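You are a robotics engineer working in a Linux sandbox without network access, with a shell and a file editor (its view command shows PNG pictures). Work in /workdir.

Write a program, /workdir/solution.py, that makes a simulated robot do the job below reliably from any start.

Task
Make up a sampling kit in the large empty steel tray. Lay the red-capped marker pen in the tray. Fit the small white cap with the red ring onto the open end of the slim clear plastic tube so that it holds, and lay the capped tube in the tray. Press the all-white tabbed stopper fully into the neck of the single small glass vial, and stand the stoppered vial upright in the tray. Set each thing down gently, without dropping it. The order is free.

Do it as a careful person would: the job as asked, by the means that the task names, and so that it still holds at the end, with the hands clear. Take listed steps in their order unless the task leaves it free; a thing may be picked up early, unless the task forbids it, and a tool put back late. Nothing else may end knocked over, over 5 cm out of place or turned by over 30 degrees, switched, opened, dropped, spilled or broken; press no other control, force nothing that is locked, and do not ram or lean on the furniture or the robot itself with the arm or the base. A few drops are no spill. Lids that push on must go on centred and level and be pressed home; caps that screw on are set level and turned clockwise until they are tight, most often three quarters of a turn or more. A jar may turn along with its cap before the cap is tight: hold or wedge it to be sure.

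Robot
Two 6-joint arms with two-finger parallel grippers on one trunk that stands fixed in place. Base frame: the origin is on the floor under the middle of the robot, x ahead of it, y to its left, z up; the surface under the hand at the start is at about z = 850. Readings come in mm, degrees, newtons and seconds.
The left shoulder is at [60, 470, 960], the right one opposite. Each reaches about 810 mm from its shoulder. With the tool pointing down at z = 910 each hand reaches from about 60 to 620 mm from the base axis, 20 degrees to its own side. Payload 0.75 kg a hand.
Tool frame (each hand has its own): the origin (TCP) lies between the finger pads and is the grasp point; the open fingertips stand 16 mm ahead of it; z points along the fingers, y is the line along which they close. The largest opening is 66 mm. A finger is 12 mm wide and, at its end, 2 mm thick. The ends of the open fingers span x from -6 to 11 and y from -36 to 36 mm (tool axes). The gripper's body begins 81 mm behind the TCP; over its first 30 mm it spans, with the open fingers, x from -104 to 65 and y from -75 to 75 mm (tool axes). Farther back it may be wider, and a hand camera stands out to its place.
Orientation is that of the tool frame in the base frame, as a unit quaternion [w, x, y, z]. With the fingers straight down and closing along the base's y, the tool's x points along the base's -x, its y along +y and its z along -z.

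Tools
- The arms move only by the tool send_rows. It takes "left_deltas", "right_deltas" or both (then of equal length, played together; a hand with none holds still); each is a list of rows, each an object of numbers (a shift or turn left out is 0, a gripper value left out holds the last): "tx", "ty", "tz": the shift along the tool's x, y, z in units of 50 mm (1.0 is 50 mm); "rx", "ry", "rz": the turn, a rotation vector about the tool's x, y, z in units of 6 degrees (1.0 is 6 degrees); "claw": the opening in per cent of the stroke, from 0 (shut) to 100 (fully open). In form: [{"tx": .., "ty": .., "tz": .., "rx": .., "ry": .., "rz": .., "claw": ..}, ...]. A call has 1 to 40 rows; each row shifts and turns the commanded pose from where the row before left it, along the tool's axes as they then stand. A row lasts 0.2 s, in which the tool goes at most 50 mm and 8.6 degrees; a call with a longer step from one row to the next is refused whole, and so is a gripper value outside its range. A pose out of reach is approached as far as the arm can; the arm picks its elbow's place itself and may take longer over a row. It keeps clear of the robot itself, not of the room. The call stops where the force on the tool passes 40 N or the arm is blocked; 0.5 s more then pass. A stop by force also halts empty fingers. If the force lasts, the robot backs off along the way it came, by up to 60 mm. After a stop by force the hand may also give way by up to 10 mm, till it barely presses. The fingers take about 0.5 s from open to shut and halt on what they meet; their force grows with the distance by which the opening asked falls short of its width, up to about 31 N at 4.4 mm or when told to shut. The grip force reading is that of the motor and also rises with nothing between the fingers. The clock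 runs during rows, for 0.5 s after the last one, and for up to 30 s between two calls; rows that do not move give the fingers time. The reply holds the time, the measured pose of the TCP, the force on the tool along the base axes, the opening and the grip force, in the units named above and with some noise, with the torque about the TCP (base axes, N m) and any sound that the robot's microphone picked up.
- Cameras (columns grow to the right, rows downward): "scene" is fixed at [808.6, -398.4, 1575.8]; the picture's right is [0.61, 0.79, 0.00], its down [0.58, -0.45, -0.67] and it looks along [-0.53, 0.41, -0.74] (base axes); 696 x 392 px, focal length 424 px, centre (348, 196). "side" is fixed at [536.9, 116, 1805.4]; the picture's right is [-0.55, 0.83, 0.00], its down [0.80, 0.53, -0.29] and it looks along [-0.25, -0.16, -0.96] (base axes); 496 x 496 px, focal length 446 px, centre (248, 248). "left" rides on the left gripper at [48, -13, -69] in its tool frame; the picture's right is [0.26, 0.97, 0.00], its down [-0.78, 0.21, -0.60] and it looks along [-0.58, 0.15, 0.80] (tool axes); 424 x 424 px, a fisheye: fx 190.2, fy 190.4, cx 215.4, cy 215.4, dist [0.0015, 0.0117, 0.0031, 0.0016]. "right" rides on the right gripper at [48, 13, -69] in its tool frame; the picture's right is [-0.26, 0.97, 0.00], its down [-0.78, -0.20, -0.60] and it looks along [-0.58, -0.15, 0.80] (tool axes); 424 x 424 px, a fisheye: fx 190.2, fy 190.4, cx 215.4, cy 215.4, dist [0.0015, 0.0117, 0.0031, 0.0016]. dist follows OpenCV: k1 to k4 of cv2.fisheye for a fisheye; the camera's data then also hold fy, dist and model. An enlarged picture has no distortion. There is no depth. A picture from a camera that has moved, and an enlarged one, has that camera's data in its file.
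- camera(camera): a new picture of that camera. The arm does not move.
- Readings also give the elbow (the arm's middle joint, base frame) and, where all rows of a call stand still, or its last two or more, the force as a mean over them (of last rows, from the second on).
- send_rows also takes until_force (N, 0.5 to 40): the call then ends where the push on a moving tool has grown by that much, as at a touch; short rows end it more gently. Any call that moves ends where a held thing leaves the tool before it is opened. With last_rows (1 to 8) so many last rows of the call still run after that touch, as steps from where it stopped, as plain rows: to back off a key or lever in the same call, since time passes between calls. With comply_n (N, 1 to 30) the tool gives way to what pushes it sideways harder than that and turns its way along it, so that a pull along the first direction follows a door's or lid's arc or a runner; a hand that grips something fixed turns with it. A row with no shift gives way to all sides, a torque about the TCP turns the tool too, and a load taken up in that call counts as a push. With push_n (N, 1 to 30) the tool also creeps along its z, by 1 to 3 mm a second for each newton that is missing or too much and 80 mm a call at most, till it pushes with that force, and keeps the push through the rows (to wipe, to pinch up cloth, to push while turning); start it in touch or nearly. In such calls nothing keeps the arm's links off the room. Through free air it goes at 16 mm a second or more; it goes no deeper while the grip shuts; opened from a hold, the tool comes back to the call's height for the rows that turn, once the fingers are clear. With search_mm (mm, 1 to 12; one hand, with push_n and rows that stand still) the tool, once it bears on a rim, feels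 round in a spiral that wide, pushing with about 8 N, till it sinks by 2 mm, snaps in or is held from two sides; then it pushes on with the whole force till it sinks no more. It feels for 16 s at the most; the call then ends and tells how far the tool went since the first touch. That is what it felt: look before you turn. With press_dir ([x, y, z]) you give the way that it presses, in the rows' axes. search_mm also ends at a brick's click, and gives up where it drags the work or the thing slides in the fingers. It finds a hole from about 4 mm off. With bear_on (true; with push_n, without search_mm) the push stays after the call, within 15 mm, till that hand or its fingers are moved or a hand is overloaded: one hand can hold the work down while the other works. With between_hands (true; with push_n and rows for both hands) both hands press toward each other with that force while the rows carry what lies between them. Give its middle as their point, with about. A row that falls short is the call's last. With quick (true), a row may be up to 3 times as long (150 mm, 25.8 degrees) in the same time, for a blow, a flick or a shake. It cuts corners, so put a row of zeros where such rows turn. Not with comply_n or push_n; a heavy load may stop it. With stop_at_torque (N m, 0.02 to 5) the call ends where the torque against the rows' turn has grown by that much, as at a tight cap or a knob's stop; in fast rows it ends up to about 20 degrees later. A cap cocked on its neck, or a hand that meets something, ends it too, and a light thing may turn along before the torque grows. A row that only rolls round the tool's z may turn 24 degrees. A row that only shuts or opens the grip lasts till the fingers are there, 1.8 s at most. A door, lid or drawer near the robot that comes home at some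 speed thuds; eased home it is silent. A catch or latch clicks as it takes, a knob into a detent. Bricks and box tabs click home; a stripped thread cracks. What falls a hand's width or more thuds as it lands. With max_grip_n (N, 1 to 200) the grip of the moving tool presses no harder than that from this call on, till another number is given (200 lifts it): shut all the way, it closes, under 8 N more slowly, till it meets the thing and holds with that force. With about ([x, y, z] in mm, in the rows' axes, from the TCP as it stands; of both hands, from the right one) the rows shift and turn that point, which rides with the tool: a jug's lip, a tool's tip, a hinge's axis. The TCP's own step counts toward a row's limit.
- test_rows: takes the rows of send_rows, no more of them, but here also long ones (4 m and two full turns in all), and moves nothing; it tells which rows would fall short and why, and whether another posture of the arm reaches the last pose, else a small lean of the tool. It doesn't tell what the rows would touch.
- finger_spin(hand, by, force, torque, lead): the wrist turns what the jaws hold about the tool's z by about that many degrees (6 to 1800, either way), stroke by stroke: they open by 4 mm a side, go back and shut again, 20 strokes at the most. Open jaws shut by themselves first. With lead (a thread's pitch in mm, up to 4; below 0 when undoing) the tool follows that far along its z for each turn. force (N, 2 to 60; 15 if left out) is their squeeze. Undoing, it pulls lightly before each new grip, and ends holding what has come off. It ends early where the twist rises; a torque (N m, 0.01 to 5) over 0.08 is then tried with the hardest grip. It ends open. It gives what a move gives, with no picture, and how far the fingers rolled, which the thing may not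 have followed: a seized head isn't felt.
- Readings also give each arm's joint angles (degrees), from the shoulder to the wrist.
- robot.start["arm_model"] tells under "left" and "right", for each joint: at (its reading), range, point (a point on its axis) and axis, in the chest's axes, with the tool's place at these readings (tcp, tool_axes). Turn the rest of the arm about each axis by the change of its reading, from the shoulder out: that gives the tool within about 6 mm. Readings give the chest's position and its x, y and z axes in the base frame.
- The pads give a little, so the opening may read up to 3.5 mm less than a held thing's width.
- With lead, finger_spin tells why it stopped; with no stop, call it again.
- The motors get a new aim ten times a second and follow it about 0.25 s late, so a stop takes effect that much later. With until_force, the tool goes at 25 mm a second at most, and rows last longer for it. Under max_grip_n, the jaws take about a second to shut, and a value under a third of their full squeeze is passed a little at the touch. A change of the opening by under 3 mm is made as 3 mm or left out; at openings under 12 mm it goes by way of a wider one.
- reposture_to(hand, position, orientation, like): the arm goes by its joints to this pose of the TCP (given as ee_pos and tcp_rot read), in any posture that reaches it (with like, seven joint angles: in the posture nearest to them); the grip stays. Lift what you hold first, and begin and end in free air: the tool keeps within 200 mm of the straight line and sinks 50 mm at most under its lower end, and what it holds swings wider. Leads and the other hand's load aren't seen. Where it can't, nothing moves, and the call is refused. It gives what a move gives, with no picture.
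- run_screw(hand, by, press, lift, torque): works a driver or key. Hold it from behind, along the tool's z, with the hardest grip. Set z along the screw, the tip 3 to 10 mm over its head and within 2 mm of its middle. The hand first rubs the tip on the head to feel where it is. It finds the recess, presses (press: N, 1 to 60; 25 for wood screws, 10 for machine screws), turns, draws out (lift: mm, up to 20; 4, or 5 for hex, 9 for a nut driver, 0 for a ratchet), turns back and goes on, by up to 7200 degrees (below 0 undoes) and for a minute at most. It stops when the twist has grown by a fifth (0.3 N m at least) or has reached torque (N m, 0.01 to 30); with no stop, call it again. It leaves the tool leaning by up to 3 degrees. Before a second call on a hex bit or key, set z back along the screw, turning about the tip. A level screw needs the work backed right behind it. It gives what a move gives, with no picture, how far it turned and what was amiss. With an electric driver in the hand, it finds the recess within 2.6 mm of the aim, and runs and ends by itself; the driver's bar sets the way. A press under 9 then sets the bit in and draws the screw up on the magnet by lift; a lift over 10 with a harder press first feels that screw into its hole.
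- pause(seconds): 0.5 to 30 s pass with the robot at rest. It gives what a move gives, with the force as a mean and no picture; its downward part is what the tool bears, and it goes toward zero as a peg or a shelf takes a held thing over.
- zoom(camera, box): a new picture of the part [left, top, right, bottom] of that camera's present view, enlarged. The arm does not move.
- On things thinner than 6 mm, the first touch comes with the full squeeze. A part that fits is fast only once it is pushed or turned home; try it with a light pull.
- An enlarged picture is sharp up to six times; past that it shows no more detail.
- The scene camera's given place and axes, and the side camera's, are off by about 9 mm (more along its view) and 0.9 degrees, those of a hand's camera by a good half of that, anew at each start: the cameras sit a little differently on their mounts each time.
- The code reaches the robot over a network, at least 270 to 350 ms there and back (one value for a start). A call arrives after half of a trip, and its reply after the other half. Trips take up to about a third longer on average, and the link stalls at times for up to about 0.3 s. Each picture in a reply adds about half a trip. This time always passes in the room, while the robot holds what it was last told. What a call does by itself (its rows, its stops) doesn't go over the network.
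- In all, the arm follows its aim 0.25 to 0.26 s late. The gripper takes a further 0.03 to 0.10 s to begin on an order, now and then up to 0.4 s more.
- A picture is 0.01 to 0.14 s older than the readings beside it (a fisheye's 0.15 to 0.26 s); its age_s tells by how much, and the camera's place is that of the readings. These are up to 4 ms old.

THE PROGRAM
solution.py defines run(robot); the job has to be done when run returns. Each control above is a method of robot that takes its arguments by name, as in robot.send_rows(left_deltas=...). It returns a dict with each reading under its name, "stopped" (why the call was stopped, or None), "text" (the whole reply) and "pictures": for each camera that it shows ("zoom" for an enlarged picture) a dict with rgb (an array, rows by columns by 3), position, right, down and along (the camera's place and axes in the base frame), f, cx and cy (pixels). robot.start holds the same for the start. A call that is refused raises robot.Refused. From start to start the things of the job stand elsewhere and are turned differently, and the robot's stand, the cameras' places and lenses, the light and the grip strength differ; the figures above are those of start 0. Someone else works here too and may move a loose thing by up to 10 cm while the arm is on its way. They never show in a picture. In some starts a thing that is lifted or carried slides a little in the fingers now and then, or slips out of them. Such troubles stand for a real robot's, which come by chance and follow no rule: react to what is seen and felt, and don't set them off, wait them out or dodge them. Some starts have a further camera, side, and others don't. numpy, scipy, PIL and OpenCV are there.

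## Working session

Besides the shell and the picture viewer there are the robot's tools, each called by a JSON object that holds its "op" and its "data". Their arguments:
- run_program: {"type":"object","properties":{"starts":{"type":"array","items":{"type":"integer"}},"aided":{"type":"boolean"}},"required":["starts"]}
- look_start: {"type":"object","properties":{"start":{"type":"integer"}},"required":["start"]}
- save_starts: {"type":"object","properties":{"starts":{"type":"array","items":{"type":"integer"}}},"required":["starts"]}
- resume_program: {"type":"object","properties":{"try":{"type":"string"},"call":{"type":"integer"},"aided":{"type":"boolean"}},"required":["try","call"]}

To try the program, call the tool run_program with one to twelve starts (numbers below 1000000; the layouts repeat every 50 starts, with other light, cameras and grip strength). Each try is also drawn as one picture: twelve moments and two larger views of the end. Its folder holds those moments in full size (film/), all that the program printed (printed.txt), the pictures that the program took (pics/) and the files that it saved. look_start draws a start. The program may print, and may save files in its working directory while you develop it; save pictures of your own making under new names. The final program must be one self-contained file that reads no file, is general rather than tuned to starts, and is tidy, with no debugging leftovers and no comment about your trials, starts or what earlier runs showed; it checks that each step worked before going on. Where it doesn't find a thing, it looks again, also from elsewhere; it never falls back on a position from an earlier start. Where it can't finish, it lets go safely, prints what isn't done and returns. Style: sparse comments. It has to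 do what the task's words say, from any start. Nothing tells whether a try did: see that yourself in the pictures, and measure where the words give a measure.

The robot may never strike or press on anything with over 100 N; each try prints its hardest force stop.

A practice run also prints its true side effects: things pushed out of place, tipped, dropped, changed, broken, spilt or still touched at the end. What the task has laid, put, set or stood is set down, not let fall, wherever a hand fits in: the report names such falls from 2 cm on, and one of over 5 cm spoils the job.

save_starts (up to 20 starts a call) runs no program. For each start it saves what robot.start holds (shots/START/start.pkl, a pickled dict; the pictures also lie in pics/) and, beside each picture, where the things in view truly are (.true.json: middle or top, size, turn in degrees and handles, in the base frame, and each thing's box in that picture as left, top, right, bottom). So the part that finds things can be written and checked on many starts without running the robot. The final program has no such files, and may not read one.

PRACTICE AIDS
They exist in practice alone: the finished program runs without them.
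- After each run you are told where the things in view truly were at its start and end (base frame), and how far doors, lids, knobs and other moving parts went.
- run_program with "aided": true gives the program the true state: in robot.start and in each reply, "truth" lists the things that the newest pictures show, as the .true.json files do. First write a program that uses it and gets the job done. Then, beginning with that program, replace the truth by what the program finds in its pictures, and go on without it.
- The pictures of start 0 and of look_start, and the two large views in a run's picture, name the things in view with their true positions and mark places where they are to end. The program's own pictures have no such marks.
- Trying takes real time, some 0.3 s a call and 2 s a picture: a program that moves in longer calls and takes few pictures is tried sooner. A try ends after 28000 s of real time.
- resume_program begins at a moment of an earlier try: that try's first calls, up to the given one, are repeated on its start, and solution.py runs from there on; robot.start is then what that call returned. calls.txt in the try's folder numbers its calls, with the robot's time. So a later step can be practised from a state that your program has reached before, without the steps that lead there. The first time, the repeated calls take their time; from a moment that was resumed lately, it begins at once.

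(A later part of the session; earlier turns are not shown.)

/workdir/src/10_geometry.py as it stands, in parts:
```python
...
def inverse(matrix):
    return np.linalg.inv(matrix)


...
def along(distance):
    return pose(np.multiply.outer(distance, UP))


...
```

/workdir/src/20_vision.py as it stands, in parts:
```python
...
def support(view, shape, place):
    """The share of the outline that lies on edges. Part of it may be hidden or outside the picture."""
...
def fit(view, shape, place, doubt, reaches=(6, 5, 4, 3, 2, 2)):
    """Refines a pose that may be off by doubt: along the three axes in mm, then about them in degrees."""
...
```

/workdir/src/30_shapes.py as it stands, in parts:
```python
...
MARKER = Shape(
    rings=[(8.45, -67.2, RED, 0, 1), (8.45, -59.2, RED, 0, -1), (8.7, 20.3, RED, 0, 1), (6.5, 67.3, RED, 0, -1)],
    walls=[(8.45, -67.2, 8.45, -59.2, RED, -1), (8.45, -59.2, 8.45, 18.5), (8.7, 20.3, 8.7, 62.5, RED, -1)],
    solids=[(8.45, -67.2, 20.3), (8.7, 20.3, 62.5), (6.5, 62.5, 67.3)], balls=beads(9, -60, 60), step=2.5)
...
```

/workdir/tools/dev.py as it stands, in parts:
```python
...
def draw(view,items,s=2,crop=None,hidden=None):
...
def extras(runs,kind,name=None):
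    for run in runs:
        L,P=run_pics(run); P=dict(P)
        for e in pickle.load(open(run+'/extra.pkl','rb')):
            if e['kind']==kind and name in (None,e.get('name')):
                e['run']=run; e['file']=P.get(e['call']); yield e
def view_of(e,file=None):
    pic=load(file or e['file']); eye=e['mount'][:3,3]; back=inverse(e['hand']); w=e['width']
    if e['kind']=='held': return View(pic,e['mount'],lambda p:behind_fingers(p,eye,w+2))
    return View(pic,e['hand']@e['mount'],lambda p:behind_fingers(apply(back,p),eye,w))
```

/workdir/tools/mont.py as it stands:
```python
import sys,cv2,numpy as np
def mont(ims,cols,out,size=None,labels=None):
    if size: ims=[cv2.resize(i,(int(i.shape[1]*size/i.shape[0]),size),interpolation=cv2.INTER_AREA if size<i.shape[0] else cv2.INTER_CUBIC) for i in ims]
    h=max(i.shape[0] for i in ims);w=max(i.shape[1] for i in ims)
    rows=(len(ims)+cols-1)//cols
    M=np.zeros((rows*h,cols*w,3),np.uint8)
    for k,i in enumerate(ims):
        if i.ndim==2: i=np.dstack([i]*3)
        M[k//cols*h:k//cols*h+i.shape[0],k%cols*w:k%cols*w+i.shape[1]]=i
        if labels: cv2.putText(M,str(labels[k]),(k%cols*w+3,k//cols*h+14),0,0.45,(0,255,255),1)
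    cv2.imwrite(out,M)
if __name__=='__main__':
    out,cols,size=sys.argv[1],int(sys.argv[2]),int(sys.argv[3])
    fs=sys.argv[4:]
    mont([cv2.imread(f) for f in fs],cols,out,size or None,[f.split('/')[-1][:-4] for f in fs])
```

{"op": "run_program", "data": {"starts": [24,25,26,27,28,29,67,70], "aided": true}}

```text
start 24: the program ran to its end; ended at 1229 s after 498 calls; force stops 0; side effects: none; picture: runs/036_start24/film.png
truly, at the start (base frame, mm): marker pen middle [473.0, 155.0, 859.0], turned -119.0 degrees; steel instrument tray top [504.0, -137.0, 851.0], turned 95.0 degrees; plastic reservoir tube middle [298.0, 22.0, 859.0], turned -91.0 degrees; white tabbed stopper middle [283.0, -296.0, 860.0], turned -154.0 degrees; vial neck top [366.0, -277.0, 882.0], turned -5.0 degrees; empty glass vial middle [366.0, -277.0, 872.0], turned -5.0 degrees; red-ringed cap middle [250.0, -100.0, 864.0], turned -90.0 degrees; front carton flap middle [747.0, -460.0, 1168.0], turned to 104.0 degrees (shut 0.0, open 180.0); steel instrument tray middle [504.0, -137.0, 861.0], turned 95.0 degrees; tall carton middle [780.0, -460.0, 1004.0], turned -90.0 degrees; paper sachet middle [727.0, -626.0, 857.0], turned 0.0 degrees
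truly, at the end (base frame, mm): marker pen middle [524.0, -148.0, 860.0], turned 91.0 degrees; steel instrument tray top [504.0, -137.0, 851.0], turned 95.0 degrees; plastic reservoir tube middle [484.0, -163.0, 861.0], turned -179.0 degrees; white tabbed stopper middle [469.0, -68.0, 894.0], turned -163.0 degrees; vial neck top [468.0, -68.0, 884.0], turned 28.0 degrees; empty glass vial middle [468.0, -68.0, 874.0], turned 28.0 degrees; steel instrument tray middle [504.0, -137.0, 861.0], turned 95.0 degrees; red-ringed cap middle [484.0, -104.0, 862.0], turned 0.0 degrees
truly, parts that move: front carton flap turns from 0 (shut) to 180 (open) degrees: 104 at the start, 104 to 104 on the way, 104 at the end; lab balance tare button slides from 0 (shut) to 2 (open) mm: -0 at the start, -0 to -0 on the way, -0 at the end; lab balance side door slides from 0 (shut) to 108 (open) mm: 0 at the start, 0 to 0 on the way, 0 at the end; back carton flap turns from 0 (shut) to 180 (open) degrees: 104 at the start, 104 to 104 on the way, 104 at the end
Starting over: the marker is not in the hand.
The kit is made up.

start 25: the program ran to its end; ended at 1162 s after 500 calls; force stops 0; side effects: none; picture: runs/036_start25/film.png
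truly, at the start (base frame, mm): marker pen middle [432.0, 96.0, 859.0], turned 42.0 degrees; steel instrument tray top [534.0, -107.0, 851.0], turned -76.0 degrees; plastic reservoir tube middle [298.0, 72.0, 859.0], turned -91.0 degrees; white tabbed stopper middle [277.0, -197.0, 860.0], turned -67.0 degrees; vial neck top [286.0, -301.0, 882.0], turned 146.0 degrees; empty glass vial middle [286.0, -301.0, 872.0], turned 146.0 degrees; red-ringed cap middle [250.0, -50.0, 864.0], turned -90.0 degrees; steel instrument tray middle [534.0, -107.0, 861.0], turned -76.0 degrees; lab balance tare button middle [691.0, 170.0, 911.0], slid to -0.0 (shut 0.0, open 2.0)
truly, at the end (base frame, mm): marker pen middle [517.0, -101.0, 860.0], turned 96.0 degrees; steel instrument tray top [534.0, -107.0, 851.0], turned -76.0 degrees; plastic reservoir tube middle [560.0, -127.0, 861.0], turned -178.0 degrees; white tabbed stopper middle [527.0, -192.0, 894.0], turned -13.0 degrees; vial neck top [527.0, -192.0, 884.0], turned -170.0 degrees; empty glass vial middle [527.0, -192.0, 874.0], turned -170.0 degrees
truly, parts that move: lab balance tare button slides from 0 (shut) to 2 (open) mm: -0 at the start, -0 to -0 on the way, -0 at the end; lab balance side door slides from 0 (shut) to 108 (open) mm: 0 at the start, 0 to 0 on the way, 0 at the end; front carton flap turns from 0 (shut) to 180 (open) degrees: 104 at the start, 104 to 104 on the way, 104 at the end; back carton flap turns from 0 (shut) to 180 (open) degrees: 104 at the start, 104 to 104 on the way, 104 at the end
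The kit is made up.

start 26: the program ran to its end; ended at 1019 s after 425 calls; force stops 0; side effects: none; picture: runs/036_start26/film.png
truly, at the start (base frame, mm): marker pen middle [249.0, 275.0, 859.0], turned -147.0 degrees; steel instrument tray top [517.0, 68.0, 851.0], turned 178.0 degrees; plastic reservoir tube middle [298.0, 122.0, 859.0], turned -91.0 degrees; white tabbed stopper middle [217.0, -68.0, 860.0], turned -66.0 degrees; vial neck top [355.0, -201.0, 882.0], turned -27.0 degrees; empty glass vial middle [355.0, -201.0, 872.0], turned -27.0 degrees; red-ringed cap middle [250.0, 0.0, 864.0], turned -90.0 degrees; steel instrument tray middle [517.0, 68.0, 861.0], turned 178.0 degrees
truly, at the end (base frame, mm): marker pen middle [511.0, 88.0, 860.0], turned -3.0 degrees; steel instrument tray top [517.0, 68.0, 851.0], turned 178.0 degrees; plastic reservoir tube middle [508.0, 45.0, 861.0], turned -93.0 degrees; white tabbed stopper middle [589.0, 58.0, 894.0], turned -63.0 degrees; vial neck top [588.0, 57.0, 884.0], turned -10.0 degrees; empty glass vial middle [588.0, 57.0, 874.0], turned -10.0 degrees
truly, parts that move: lab balance tare button slides from 0 (shut) to 2 (open) mm: -0 at the start, -0 to -0 on the way, -0 at the end; lab balance side door slides from 0 (shut) to 108 (open) mm: 0 at the start, 0 to 0 on the way, 0 at the end; front carton flap turns from 0 (shut) to 180 (open) degrees: 104 at the start, 104 to 104 on the way, 104 at the end; back carton flap turns from 0 (shut) to 180 (open) degrees: 104 at the start, 104 to 104 on the way, 104 at the end
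The kit is made up.

start 27: the program ran to its end; ended at 1173 s after 477 calls; force stops 0; side effects: none; picture: runs/036_start27/film.png
truly, at the start (base frame, mm): marker pen middle [481.0, 96.0, 859.0], turned -159.0 degrees; steel instrument tray top [500.0, -173.0, 851.0], turned 150.0 degrees; plastic reservoir tube middle [298.0, 22.0, 859.0], turned -91.0 degrees; white tabbed stopper middle [314.0, -235.0, 860.0], turned -9.0 degrees; vial neck top [298.0, -112.0, 882.0], turned 173.0 degrees; empty glass vial middle [298.0, -112.0, 872.0], turned 173.0 degrees; red-ringed cap middle [250.0, -100.0, 864.0], turned -90.0 degrees; steel instrument tray middle [500.0, -173.0, 861.0], turned 150.0 degrees; front carton flap middle [747.0, -460.0, 1168.0], turned to 104.0 degrees (shut 0.0, open 180.0); lab balance tare button middle [691.0, 120.0, 911.0], slid to -0.0 (shut 0.0, open 2.0); tall carton middle [780.0, -460.0, 1004.0], turned -90.0 degrees
truly, at the end (base frame, mm): marker pen middle [507.0, -152.0, 860.0], turned -25.0 degrees; steel instrument tray top [500.0, -173.0, 851.0], turned 150.0 degrees; plastic reservoir tube middle [485.0, -187.0, 861.0], turned 58.0 degrees; white tabbed stopper middle [427.0, -143.0, 894.0], turned -72.0 degrees; vial neck top [427.0, -143.0, 884.0], turned 95.0 degrees; empty glass vial middle [427.0, -143.0, 874.0], turned 95.0 degrees; red-ringed cap middle [534.0, -219.0, 862.0], turned -123.0 degrees; steel instrument tray middle [500.0, -173.0, 861.0], turned 150.0 degrees
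truly, parts that move: front carton flap turns from 0 (shut) to 180 (open) degrees: 104 at the start, 104 to 104 on the way, 104 at the end; lab balance tare button slides from 0 (shut) to 2 (open) mm: -0 at the start, -0 to -0 on the way, -0 at the end; lab balance side door slides from 0 (shut) to 108 (open) mm: 0 at the start, 0 to 0 on the way, 0 at the end; back carton flap turns from 0 (shut) to 180 (open) degrees: 104 at the start, 104 to 104 on the way, 104 at the end
The kit is made up.

start 28: the program ran to its end; ended at 1579 s after 674 calls; force stops 0; side effects: none; picture: runs/036_start28/film.png
truly, at the start (base frame, mm): marker pen middle [383.0, 211.0, 859.0], turned -50.0 degrees; steel instrument tray top [568.0, 29.0, 851.0], turned -59.0 degrees; plastic reservoir tube middle [348.0, 122.0, 859.0], turned -91.0 degrees; white tabbed stopper middle [286.0, -234.0, 860.0], turned 25.0 degrees; vial neck top [369.0, -114.0, 882.0], turned -166.0 degrees; empty glass vial middle [369.0, -114.0, 872.0], turned -166.0 degrees; red-ringed cap middle [300.0, 0.0, 864.0], turned -90.0 degrees; steel instrument tray middle [568.0, 29.0, 861.0], turned -59.0 degrees
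truly, at the end (base frame, mm): marker pen middle [540.0, 28.0, 860.0], turned 121.0 degrees; steel instrument tray top [562.0, 35.0, 851.0], turned -59.0 degrees; plastic reservoir tube middle [573.0, 58.0, 861.0], turned -161.0 degrees; white tabbed stopper middle [531.0, 95.0, 894.0], turned 61.0 degrees; vial neck top [531.0, 94.0, 884.0], turned -98.0 degrees; empty glass vial middle [531.0, 94.0, 874.0], turned -98.0 degrees
truly, parts that move: lab balance tare button slides from 0 (shut) to 2 (open) mm: -0 at the start, -0 to -0 on the way, -0 at the end; lab balance side door slides from 0 (shut) to 108 (open) mm: 0 at the start, 0 to 0 on the way, 0 at the end; front carton flap turns from 0 (shut) to 180 (open) degrees: 104 at the start, 104 to 104 on the way, 104 at the end
Starting over: the marker did not touch down where it should.
Starting over: the marker did not touch down where it should.
Starting over: the marker is not in the hand.
The kit is made up.

start 29: the program ran to its end; ended at 6153 s after 2128 calls; force stops 3, the hardest at 41 N; side effects: none; picture: runs/036_start29/film.png
truly, at the start (base frame, mm): marker pen middle [422.0, 326.0, 859.0], turned 92.0 degrees; steel instrument tray top [452.0, 78.0, 851.0], turned 104.0 degrees; plastic reservoir tube middle [298.0, 122.0, 859.0], turned -91.0 degrees; white tabbed stopper middle [278.0, -197.0, 860.0], turned 121.0 degrees; vial neck top [449.0, -126.0, 882.0], turned -6.0 degrees; empty glass vial middle [449.0, -126.0, 872.0], turned -6.0 degrees; red-ringed cap middle [250.0, 0.0, 864.0], turned -90.0 degrees; steel instrument tray middle [452.0, 78.0, 861.0], turned 104.0 degrees
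truly, at the end (base frame, mm): marker pen middle [427.0, 69.0, 860.0], turned -74.0 degrees; steel instrument tray top [452.0, 79.0, 851.0], turned 104.0 degrees; plastic reservoir tube middle [470.0, 74.0, 861.0], turned -165.0 degrees; white tabbed stopper middle [428.0, 154.0, 894.0], turned 106.0 degrees; vial neck top [428.0, 154.0, 884.0], turned 0.0 degrees; empty glass vial middle [428.0, 154.0, 874.0], turned 0.0 degrees; red-ringed cap middle [455.0, 131.0, 862.0], turned -166.0 degrees; steel instrument tray middle [452.0, 79.0, 861.0], turned 104.0 degrees
truly, parts that move: lab balance side door slides from 0 (shut) to 108 (open) mm: 0 at the start, 0 to 0 on the way, 0 at the end; lab balance tare button slides from 0 (shut) to 2 (open) mm: -0 at the start, -0 to -0 on the way, -0 at the end; front carton flap turns from 0 (shut) to 180 (open) degrees: 104 at the start, 104 to 104 on the way, 104 at the end; top drawer slides from 0 (shut) to 455 (open) mm: 0 at the start, 0 to 0 on the way, 0 at the end; back carton flap turns from 0 (shut) to 180 (open) degrees: 104 at the start, 104 to 104 on the way, 104 at the end; valve knob turns from 0 (shut) to 180 (open) degrees: -0 at the start, -0 to -0 on the way, -0 at the end
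Starting over: the marker did not touch down where it should.
Starting over: the marker did not touch down where it should.
Starting over: the marker did not touch down where it should.
Starting over: the marker did not touch down where it should.
Starting over: the marker is not where it was.
Starting over: the marker is not to be seen.
Starting over: the left arm stopped: stopped in row 4 (left hand): the force on the tool passed its limit at 40 N (the readings are from after the stop); the commanded pose is now the measured one.
Starting over: the left arm stopped: stopped in row 6 (left hand): the force on the tool passed its limit at 40 N (the readings are from after the stop); the commanded pose is now the measured one.
Starting over: the left arm stopped: stopped in row 6 (left hand): the force on the tool passed its limit at 41 N (the readings are from after the stop); the commanded pose is now the measured one.
Starting over: the marker is not to be seen.
The kit is made up.

start 67: the program ran to its end; ended at 1128 s after 465 calls; force stops 0; side effects: none; picture: runs/036_start67/film.png
truly, at the start (base frame, mm): marker pen middle [495.0, 255.0, 859.0], turned 142.0 degrees; steel instrument tray top [532.0, -149.0, 851.0], turned 86.0 degrees; plastic reservoir tube middle [348.0, 72.0, 859.0], turned -91.0 degrees; white tabbed stopper middle [397.0, -287.0, 860.0], turned -4.0 degrees; vial neck top [343.0, -229.0, 882.0], turned -85.0 degrees; empty glass vial middle [343.0, -229.0, 872.0], turned -85.0 degrees; red-ringed cap middle [300.0, -50.0, 864.0], turned -90.0 degrees; steel instrument tray middle [532.0, -149.0, 861.0], turned 86.0 degrees
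truly, at the end (base frame, mm): marker pen middle [513.0, -133.0, 860.0], turned 81.0 degrees; steel instrument tray top [532.0, -149.0, 851.0], turned 86.0 degrees; plastic reservoir tube middle [546.0, -177.0, 861.0], turned 172.0 degrees; white tabbed stopper middle [505.0, -223.0, 894.0], turned 3.0 degrees; vial neck top [505.0, -223.0, 884.0], turned -74.0 degrees; empty glass vial middle [505.0, -223.0, 874.0], turned -74.0 degrees; steel instrument tray middle [532.0, -149.0, 861.0], turned 86.0 degrees
truly, parts that move: lab balance tare button slides from 0 (shut) to 2 (open) mm: -0 at the start, -0 to -0 on the way, -0 at the end; lab balance side door slides from 0 (shut) to 108 (open) mm: 0 at the start, 0 to 0 on the way, 0 at the end; front carton flap turns from 0 (shut) to 180 (open) degrees: 104 at the start, 104 to 104 on the way, 104 at the end
The kit is made up.

start 70: the program ran to its end; ended at 1291 s after 533 calls; force stops 0; side effects: none; picture: runs/036_start70/film.png
truly, at the start (base frame, mm): marker pen middle [472.0, 304.0, 859.0], turned 60.0 degrees; steel instrument tray top [568.0, -73.0, 851.0], turned -104.0 degrees; plastic reservoir tube middle [348.0, 72.0, 859.0], turned -91.0 degrees; white tabbed stopper middle [325.0, -279.0, 860.0], turned 21.0 degrees; vial neck top [506.0, -247.0, 882.0], turned 157.0 degrees; empty glass vial middle [506.0, -247.0, 872.0], turned 157.0 degrees; red-ringed cap middle [300.0, -50.0, 864.0], turned -90.0 degrees; steel instrument tray middle [568.0, -73.0, 861.0], turned -104.0 degrees
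truly, at the end (base frame, mm): marker pen middle [545.0, -85.0, 860.0], turned 64.0 degrees; steel instrument tray top [565.0, -72.0, 851.0], turned -104.0 degrees; plastic reservoir tube middle [585.0, -87.0, 861.0], turned -24.0 degrees; white tabbed stopper middle [552.0, -1.0, 894.0], turned -114.0 degrees; vial neck top [552.0, -1.0, 884.0], turned 141.0 degrees; empty glass vial middle [552.0, -1.0, 874.0], turned 141.0 degrees; red-ringed cap middle [561.0, -141.0, 862.0], turned 156.0 degrees
truly, parts that move: lab balance tare button slides from 0 (shut) to 2 (open) mm: -0 at the start, -0 to -0 on the way, -0 at the end; lab balance side door slides from 0 (shut) to 108 (open) mm: 0 at the start, 0 to 0 on the way, 0 at the end; front carton flap turns from 0 (shut) to 180 (open) degrees: 104 at the start, 104 to 104 on the way, 104 at the end; back carton flap turns from 0 (shut) to 180 (open) degrees: 104 at the start, 104 to 104 on the way, 104 at the end
Starting over: the marker is not where it was.
The kit is made up.
```

```bash
cd /workdir; python3 tools/d.py 036_start24 036_start28 036_start70 | cut -c1-190
```

```text
== 036_start24
#4 t2 fingers right 0.73 [-5.66 0.43 -1.79]
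#51 t189 cal True 14 max 1.5
#64 t226 look l marker (48) 0.61 moved [-19.5 -9.2 0.3] err [20.4 32.5 0.3] tilt 90.1/0
#65 t226 look l marker (rec:.58) 0.58 moved [-0.2 0.1 0.6] err [20.2 32.6 0.8] tilt 90.2/0
#82 t292 look r tube (48) 0.58 moved [ 74.4 -11.6 0.8] err [ 258.8 -118.2 1.4] tilt 89.0/89
#83 t292 look r tube (rec:.52:.40) 0.52 moved [-0.5 0.2 -0.1] err [ 258.4 -118. 1.4] tilt 89.0/89
#89 t311 ['lay the marker in th #93 t326 look l marker (10) 0.59 moved [ 0.2 -1.2 -0. ] err [20.4 31.4 0.8] tilt 90.1/0
#95 t329 look l marker (5) 0.59 moved [ 0.1 0.1 -0. ] err [20.5 31.5 0.8] tilt 90.1/0
#99 t336 held l marker w15.6 far0.54 0.54 moved [ 0.4 -0.4 -0.3] [0. 0.5 0.3] err [20.8 32. 0.4] tilt 90.7/3
#104 t355 held l marker w15.6 far0.51 0.51 moved [0.1 0.2 0.1] [-0. 0.1 -0.4] err [ 2. -39. 1.3] tilt 90.3/3
#126 t399 look l marker (12) 0.59 moved [ 0.1 -0.5 -0.3] err [ 1.4 -39.2 0.6] tilt 90.1/0
#132 t418 look r marker (10) 0.54 moved [-1. -1.3 -2. ] err [ 0.3 -40.5 -1.4] tilt 90.0/0
#134 t421 look r marker (5) 0.49 moved [-0.2 -1.3 -0. ] err [ 0.1 -41.8 -1.4] tilt 89.9/0
#139 t432 TROUBLE the marker is not in the hand
#163 t480 search marker
#216 t603 ['cap the tube'] #238 t658 meeting left [308.7 -69.47 954. ] tilt 74 cam down [ -83. 56. 61. 78. 74. -113.] [59. 34. 62. -1. 81. 22.]
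#286 sink r 6 left 0.1 n 16
#297 t788 SOUND snap
#300 sink r 22 left 4.7 n 14
#304 t804 ['lay the tube in the  #373 t958 ['put the stopper in t #409 sink r 6 left -0.3 n 18
#412 t1036 JOINED vial True
#412 t1036 ['press the stopper ho #437 sink r 12 left 6.1 n 18
#438 t1088 ['stand the vial in th #479 t1172 [] #498 t1229 end; cpu 172
== 036_start28
#48 t174 cal True 14 max 4.6
#64 t212 look l marker (48) 0.62 moved [ 1.7 -21.5 0.1] err [-31.1 32.8 0.1] tilt 90.0/0
#65 t212 look l marker (rec:.61) 0.61 moved [-0.2 -0.3 0.4] err [-31.3 32.5 0.6] tilt 90.0/0
#85 t282 ['lay the marker in th #89 t297 look l marker (10) 0.62 moved [ 1.6 -1.8 0.2] err [-29.7 30.6 0.8] tilt 90.0/0
#91 t300 look l marker (5) 0.62 moved [ 0.2 -0.2 0. ] err [-29.5 30.5 0.8] tilt 90.0/0
#96 t309 held l marker w15.8 far0.59 0.59 moved [ 0.4 0.1 -0.5] [ 0.1 0.1 -0.1] err [-30. 30.1 0.8] tilt 89.8/3
#102 t328 held l marker w15.8 far0.52 0.52 moved [-0.1 0.1 0.3] [ 0.1 0.8 -0.2] err [ 16.2 -29.8 -0.6] tilt 89.1/3 kept
#126 t378 TROUBLE the marker did not touch down where it should
#132 t401 held l marker w15.8 far0.57 0.57 moved [-4.1 0.1 5.7] [ 0. -7.3 -0.6] err [30.9 -4. -7.2] tilt 97.6/10
#155 t444 look l marker (12) 0.58 moved [ 0.8 -0. 1.8] err [31.8 -4.6 -0.6] tilt 90.0/0
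#162 t464 look l marker (48) 0.63 moved [ 0.3 -0.1 0.7] err [32.1 -4.7 0. ] tilt 90.0/0
#163 t464 look l marker (rec:.60) 0.60 moved [-0.5 -0.5 1.2] err [31.6 -5.2 1.3] tilt 90.0/0
#188 t529 look l marker (10) 0.62 moved [ 0.2 0.7 -1.4] err [31.8 -4.5 -0.2] tilt 90.0/0
#191 t534 look l marker (5) 0.64 moved [-0.3 0. 0. ] err [31.4 -4.5 -0.2] tilt 90.0/0
#198 t547 held l marker w15.8 far0.61 0.61 moved [ 0.7 0.1 -0.3] [-0. -0.9 0.2] err [32. -4.6 -0.4] tilt 91.1/1
#205 t573 held l marker w15.8 far0.57 0.57 moved [ 0.2 -0. 0.4] [ 0. -0.4 -0. ] err [ 14.2 -33. -0.4] tilt 90.5/3 kept
#228 t620 TROUBLE the marker did not touch down where it should
#234 t635 held l marker w15.8 far0.53 0.57 moved [-3.1 -0.3 5.9] [ 0.3 -7.9 -1.2] err [-44.2 3.5 -6.3] tilt 97.4/10
#251 t667 look l marker (12) 0.51 moved [-1. 1. -0.6] err [-44.7 6.2 -0.1] tilt 90.0/0
#258 t685 look l marker (48) 0.61 moved [-1.5 1. 0.3] err [-46.2 7.3 0.2] tilt 90.0/0
#259 t685 look l marker (rec:.60) 0.60 moved [ 0.3 -0.6 0.7] err [-45.9 6.7 0.9] tilt 90.1/0
#283 t740 look l marker (10) 0.52 moved [-0.4 0.6 -0.7] err [-46.3 7.2 0.2] tilt 90.1/0
#285 t744 look l marker (5) 0.49 moved [-0.4 -0.1 -0. ] err [-46.8 7.1 0.2] tilt 90.1/0
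#289 t753 TROUBLE the marker is not in the hand
#314 t805 search marker
#345 t875 held l marker w19.1 far0.85 0.85 moved [-1.1 1.1 2.9] [-0.8 -1.3 0.5] err [-6.2 2.1 -3.2] tilt 88.9/2
#376 t935 ['cap the tube'] #405 t1008 meeting left [307.64 -67.93 954. ] tilt 75 cam down [-47. 57. 59. -76. 73. 120.] [ 55. 26. 76. 8. 66. -24.]
#458 sink r 6 left 0.1 n 18
#467 t1134 SOUND snap
#470 sink r 22 left 5.1 n 12
#473 t1147 ['lay the tube in the  #502 t1216 ['put the stopper in t #542 sink r 6 left 0.0 n 19
#545 t1306 JOINED vial True
#545 t1306 ['press the stopper ho #578 sink r 12 left 6.3 n 24
#579 t1371 ['stand the vial in th #654 t1523 [] #674 t1579 end; cpu 201
== 036_start70
#48 t187 cal True 14 max 2.1
#82 t310 ['lay the marker in th #131 t418 look r marker (10) 0.55 moved [-22.6 -19.4 -1.7] err [35. 14.6 -1.4] tilt 90.0/0
#131 t418 TROUBLE the marker is not where it was
#206 t577 ['cap the tube'] #233 t638 meeting left [290.98 -62.27 954. ] tilt 74 cam down [ -85. 56. 60. 74. 78. -113.] [61. 34. 63. -4. 84. 16.]
#287 sink r 6 left 0.2 n 18
#297 t773 SOUND snap
#300 sink r 22 left 4.5 n 13
#304 t788 ['lay the tube in the  #381 t957 ['put the stopper in t #425 sink r 6 left 1.4 n 24
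#428 t1049 JOINED vial True
#428 t1049 ['press the stopper ho #461 sink r 12 left 6.9 n 25
#462 t1118 ['stand the vial in th #509 t1216 [] #533 t1291 end; cpu 168
```

```bash
cd /workdir; grep -v "CHECK" runs/036_start29/diag.txt | sed 's/  */ /g' | cut -c1-170 | head -90
```

```text
#3 t2 fingers left 0.94 [ 6.25 -1.64 0.03]
#4 t2 fingers right 0.99 [-0.37 1.38 5.28]
#50 t205 cal True 14 [1.6 1. 1.6 1.6 1.9 1.1 1.4 2.1 3.2 1.7 1.9 1.3 2.1 1.7] [-11.68 -5.35 -1.24]
#53 t217 look l tray (96) 0.80 moved [-0.7 0.1 -0.4] err [ 1.1 -11.1 -0.4] tilt 0.2/0
#53 t217 search marker
#63 t242 look l marker (48) 0.61 moved [-12.4 -1. 0.1] err [ 8.4 -49.9 0.1] tilt 90.0/0
#64 t242 look l marker (rec:.59) 0.59 moved [-0.6 0.8 1. ] err [ 7.9 -49.1 1.1] tilt 90.1/0
#64 t242 search cap
#67 t258 look l cap (48) 0.73 moved [-21.9 -1. -2.3] err [-0.7 -5.3 -2.3] tilt 0.1/0
#68 t258 look l cap (rec:.73) 0.73 moved [-0.3 0.4 0.6] err [-0.9 -4.9 -1.7] tilt 0.3/0
#68 t258 search vial
#73 t281 look r vial (48) 0.85 moved [-17. -5.1 -3.8] err [ 0.2 -7.7 -3.4] tilt 0.3/0
#74 t281 look r vial (rec:.80:.60) 0.80 moved [-0.2 -0.1 0.6] err [ 0. -7.9 -2.7] tilt 0.3/0
#74 t281 search stopper
#77 t293 look r stopper (48) 0.83 moved [-21.9 -3.3 -0.4] err [-2.6 -5.4 -0.4] tilt 0.0/0
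#78 t293 look r stopper (rec:.79) 0.79 moved [-0.1 -0.1 0.4] err [-2.7 -5.5 0. ] tilt 0.0/0
#78 t293 search tube
#83 t315 look l tube (48) 0.68 moved [-12.6 -0.6 0.7] err [ 3.9 -7. 1.3] tilt 89.0/89
#84 t315 look l tube (rec:.74:.60) 0.74 moved [ 0. 0.1 -0.2] err [ 3.9 -7. 1.1] tilt 88.9/89
#84 t315 STEP ['lay the marker in the tray']
#84 t315 plan marker 0.7 left [430. 297. 856.] tilt 0 -> [425. 92. 855.] tilt 0 True
#88 t334 look l marker (10) 0.58 moved [ 0.1 0. -0.2] err [ 8. -49.1 0.9] tilt 90.1/0
#90 t337 look l marker (5) 0.58 moved [-0.1 -0.1 -0. ] err [ 7.8 -49.3 0.9] tilt 90.1/0
#94 t344 held l marker w15.6 far0.54 0.54 moved [1.1 0.1 0.2] [ 0.1 1. -0.3] err [ 8.5 -49.4 0.2] tilt 90.9/3 
#94 t344 plan marker 0.5 left False -> [425. 92. 855.] tilt 1 True
#98 t356 look l tray (96) 0.58 moved [-0.1 0. -0.1] err [ 1. -11. -0.4] tilt 0.2/0
#99 t356 held l marker w15.6 far0.49 0.48 moved [-0. 0. 0.7] [ 0. -0.9 0.3] err [ 12.8 -48. -0.7] tilt 88.8/3 
#114 t388 sink l 5 left 18.9 n 14 miss [-0.64 0.47] max 1.0 push 5.4 [ 0. -0.7 11.4]
#114 t388 TROUBLE the marker did not touch down where it should
#116 t391 plan marker 3.1 left False -> [378. 226. 855.] tilt 0 True
#119 t402 held l marker w15.6 far0.47 0.47 moved [0.4 0. 2.6] [ 0.2 11.1 -0.4] err [-31.2 -7.8 -6.5] tilt 101.0/11 
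#132 t428 sink l 5 left 12.4 n 12 miss [-0.28 0.3 ] max 0.6 push 6.0 [-7.9 4.3 7.9]
#135 t433 look l marker (12) 0.52 moved [-0.5 -0.3 -0.4] err [-32. -6.8 0. ] tilt 89.9/0
#140 t449 look l tray (96) 0.82 moved [0.4 0.2 0.3] err [ 1.4 -10.9 -0.1] tilt 0.2/0
#143 t456 look l marker (48) 0.59 moved [-1.2 -0.6 0.4] err [-33.2 -7.3 0.4] tilt 90.0/0
#144 t456 look l marker (rec:.59) 0.59 moved [ 0.5 -0.6 0.7] err [-32.7 -7.9 1.2] tilt 90.1/0
#147 t465 look l cap (48) 0.71 moved [0.2 0.1 0.2] err [-0.8 -4.8 -1.5] tilt 0.1/0
#148 t465 look l cap (rec:.74) 0.74 moved [-0. 0. -0.2] err [-0.8 -4.8 -1.6] tilt 0.4/0
#153 t480 look r vial (48) 0.82 moved [ 0.1 -0.1 -0.5] err [ 0.2 -8. -3.3] tilt 0.4/0
#154 t480 look r vial (rec:.78:.55) 0.78 moved [-0.8 -0.2 0.3] err [-0.7 -8.2 -3. ] tilt 0.7/0
#157 t488 look r stopper (48) 0.84 moved [ 0. 0. -0.4] err [-2.7 -5.5 -0.4] tilt 0.0/0
#158 t488 look r stopper (rec:.73) 0.73 moved [ 0. 0. -0.5] err [-2.7 -5.4 -0.9] tilt 0.1/0
#163 t501 look l tube (48) 0.68 moved [-0.2 0.3 0.3] err [ 3.7 -6.7 1.4] tilt 89.0/89
#164 t501 look l tube (rec:.71:.58) 0.71 moved [-0.1 -0.2 0.4] err [ 3.6 -6.9 1.7] tilt 88.8/89
#164 t501 plan marker 1.1 left [377. 224. 856.] tilt 0 -> [427. 83. 855.] tilt 0 True
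#168 t515 look l marker (10) 0.59 moved [-0. 0.6 -0.9] err [-32.8 -7.4 0.3] tilt 90.0/0
#170 t518 look l marker (5) 0.61 moved [-0. -0.5 0. ] err [-32.8 -7.9 0.3] tilt 90.0/0
#175 t528 held l marker w15.6 far0.59 0.56 moved [-0.3 0.1 -0.1] [-0.1 -0.5 -0.2] err [-32.5 -8.5 0. ] tilt 90.4/1 kept
#175 t528 plan marker 1.0 left False -> [427. 84. 856.] tilt 0 True
#179 t544 look l tray (96) 0.68 moved [ 0.6 1.3 -0.2] err [ 2.1 -9.6 -0.4] tilt 0.1/0
#180 t544 held l marker w15.6 far0.55 0.53 moved [-0.4 -0.1 0.5] [-0. -0.7 0.2] err [ 11. -48.4 -1.9] tilt 90.6/1 
#198 t581 sink l 5 left 18.2 n 17 miss [-0.5 0.36] max 1.2 push 5.9 [ 13.3 -12.6 13.8]
#198 t581 TROUBLE the marker did not touch down where it should
#200 t584 plan marker 2.5 left False -> [428. 241. 855.] tilt 1 True
#203 t595 held l marker w15.6 far0.54 0.44 moved [-0. -0.1 -1.4] [ 0. -3.1 -0.2] err [-31.6 -14. -2.9] tilt 93.2/10 
#217 t623 sink l 5 left 13.4 n 13 miss [-0.54 0.07] max 0.8 push 5.4 [ 2.1 -0.6 13.1]
#220 t627 look l marker (12) 0.58 moved [-0.4 0.5 -1.4] err [-32.1 -13.1 0.1] tilt 90.0/0
#224 t636 look l tray (96) 0.80 moved [-1. -1.2 0.3] err [ 1. -10.7 -0.1] tilt 0.2/0
#227 t644 look l marker (48) 0.58 moved [-0.7 0.4 0.4] err [-32.8 -12.7 0.5] tilt 90.0/0
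#228 t644 look l marker (rec:.58) 0.58 moved [ 0.8 -0.8 0.9] err [-32. -13.4 1.3] tilt 90.1/0
#231 t652 look l cap (48) 0.72 moved [-0.1 -0.2 0.3] err [-0.9 -5. -1.3] tilt 0.1/0
#232 t652 look l cap (rec:.75) 0.75 moved [-0.1 0.1 0. ] err [-1. -4.9 -1.3] tilt 0.4/0
#237 t668 look r vial (48) 0.81 moved [ 0.6 -0.1 0.2] err [-0.1 -8.3 -2.7] tilt 0.4/0
#238 t668 look r vial (rec:.80:.49) 0.80 moved [-0.2 -0.3 -1. ] err [-0.3 -8.6 -3.7] tilt 0.6/0
#241 t676 look r stopper (48) 0.83 moved [0.1 0.2 0.5] err [-2.6 -5.3 -0.4] tilt 0.0/0
#242 t676 look r stopper (rec:.74) 0.74 moved [ 0. -0.1 -0.5] err [-2.5 -5.3 -0.9] tilt 0.0/0
#247 t690 look l tube (48) 0.68 moved [ 0.2 -0.2 -0.5] err [ 3.8 -7.1 1.3] tilt 89.0/89
#248 t690 look l tube (rec:.70:.57) 0.70 moved [-0. 0.1 0. ] err [ 3.7 -7. 1.3] tilt 89.0/89
#248 t690 plan marker 0.7 left [428. 240. 856.] tilt 0 -> [424. 94. 855.] tilt 0 True
#252 t703 look l marker (10) 0.60 moved [-0.2 0.2 -0.9] err [-32.2 -13.2 0.4] tilt 90.0/0
#254 t706 look l marker (5) 0.58 moved [-0.3 -0. 0. ] err [-32.4 -13.3 0.4] tilt 90.1/0
#258 t713 held l marker w15.6 far0.56 0.56 moved [-0.3 0.2 -0.7] [-0.1 0.5 0. ] err [-32.5 -13.2 1.4] tilt 89.7/3 
#258 t713 plan marker 0.6 left False -> [424. 94. 856.] tilt 1 True
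#262 t729 look l tray (96) 0.60 moved [ 1.1 1.4 -0.7] err [ 2.1 -9.3 -0.8] tilt 0.1/0
#263 t729 held l marker w15.6 far0.53 0.53 moved [-0.1 -0.2 0.8] [ 0. -0.4 0.4] err [ 11.9 -48.6 -2.4] tilt 91.1/3 
#280 t765 sink l 5 left 19.6 n 15 miss [-0.27 0.48] max 1.2 push 5.8 [-7.7 7.2 7.2]
#280 t765 TROUBLE the marker did not touch down where it should
#282 t768 plan marker 2.6 left False -> [360. 220. 856.] tilt 0 True
#286 t788 held l marker w15.6 far0.52 0.49 moved [-0.3 -0.2 0.8] [ 0.4 -7.1 -1.3] err [40.2 10.2 -4.1] tilt 97.0/11 
#304 t823 sink l 5 left 13.1 n 17 miss [-0.41 -0.12] max 1.4 push 6.3 [-0.5 1.8 11.6]
#307 t828 look l marker (12) 0.60 moved [-0.2 -0.1 -0.5] err [41.1 9.7 0.4] tilt 90.0/0
#311 t841 look l tray (96) 0.79 moved [-1.1 -0.8 0.7] err [ 1. -11.2 -0.2] tilt 0.2/0
#314 t850 look l marker (48) 0.63 moved [ 0.9 -0.9 -0.2] err [42. 8.8 0.2] tilt 90.0/0
#315 t850 look l marker (rec:.60) 0.60 moved [-0.3 -0.5 0.9] err [41.7 8.3 1.1] tilt 90.0/0
#318 t860 look l cap (48) 0.73 moved [ 0.3 -0. -0.5] err [-0.7 -4.9 -1.8] tilt 0.1/0
#319 t860 look l cap (rec:.76) 0.76 moved [-0.1 0.3 -0. ] err [-0.8 -4.6 -1.8] tilt 0.5/0
#324 t875 look r vial (48) 0.81 moved [0.3 0.6 0.9] err [ 0. -8. -2.8] tilt 0.4/0
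#325 t875 look r vial (rec:.81:.57) 0.81 moved [-0.1 -0. -0.2] err [-0.2 -8. -3. ] tilt 0.5/0
#328 t882 look r stopper (48) 0.83 moved [-0.2 0.1 0.5] err [-2.7 -5.2 -0.3] tilt 0.0/0
#329 t882 look r stopper (rec:.75) 0.75 moved [ 0.3 0.3 -0.4] err [-2.4 -5. -0.8] tilt 0.0/0
```

```bash
cd /workdir/tools; cat > t35.py <<'E'
from dev import *
ims=[]
for run,call in (('036_start29',63),('036_start28',64),('036_start24',64),('036_start70',131)):
    e=[e for e in extras(['../runs/'+run],'look','marker') if e['call']==call][0]
    v=view_of(e); p=e['place']
    row=[]
    for d in range(-50,51,10):
        q=fit(v,MARKER,p@along(d),[8,8,2,.5,.5,4]); row.append('%d:%.2f'%((inverse(p)@q)[2,3],support(v,MARKER,q)))
    print(run,e['score'],row)
    ims.append(cv2.resize(draw(v,[(MARKER,p)],1.5),(636,636)))
cv2.imwrite('../v/a.png',np.vstack([np.hstack(ims[:2]),np.hstack(ims[2:])]))
E
python3 t35.py
```

```text
036_start29 0.6081874275805601 ['-39:0.56', '-38:0.56', '-37:0.53', '-23:0.52', '-12:0.52', '0:0.61', '0:0.61', '19:0.37', '30:0.30', '42:0.27', '48:0.24']
036_start28 0.6212264608970134 ['-39:0.56', '-38:0.56', '-38:0.56', '-30:0.52', '0:0.62', '0:0.62', '0:0.62', '19:0.40', '29:0.37', '41:0.34', '48:0.31']
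036_start24 0.6091925324384311 ['-39:0.53', '-39:0.53', '-39:0.53', '-25:0.47', '-12:0.48', '0:0.61', '0:0.61', '20:0.36', '30:0.32', '42:0.27', '48:0.25']
036_start70 0.5498225156467504 ['-48:0.48', '-38:0.61', '-33:0.82', '-16:0.64', '-11:0.62', '0:0.56', '9:0.44', '19:0.36', '30:0.30', '39:0.26', '54:0.28']
```

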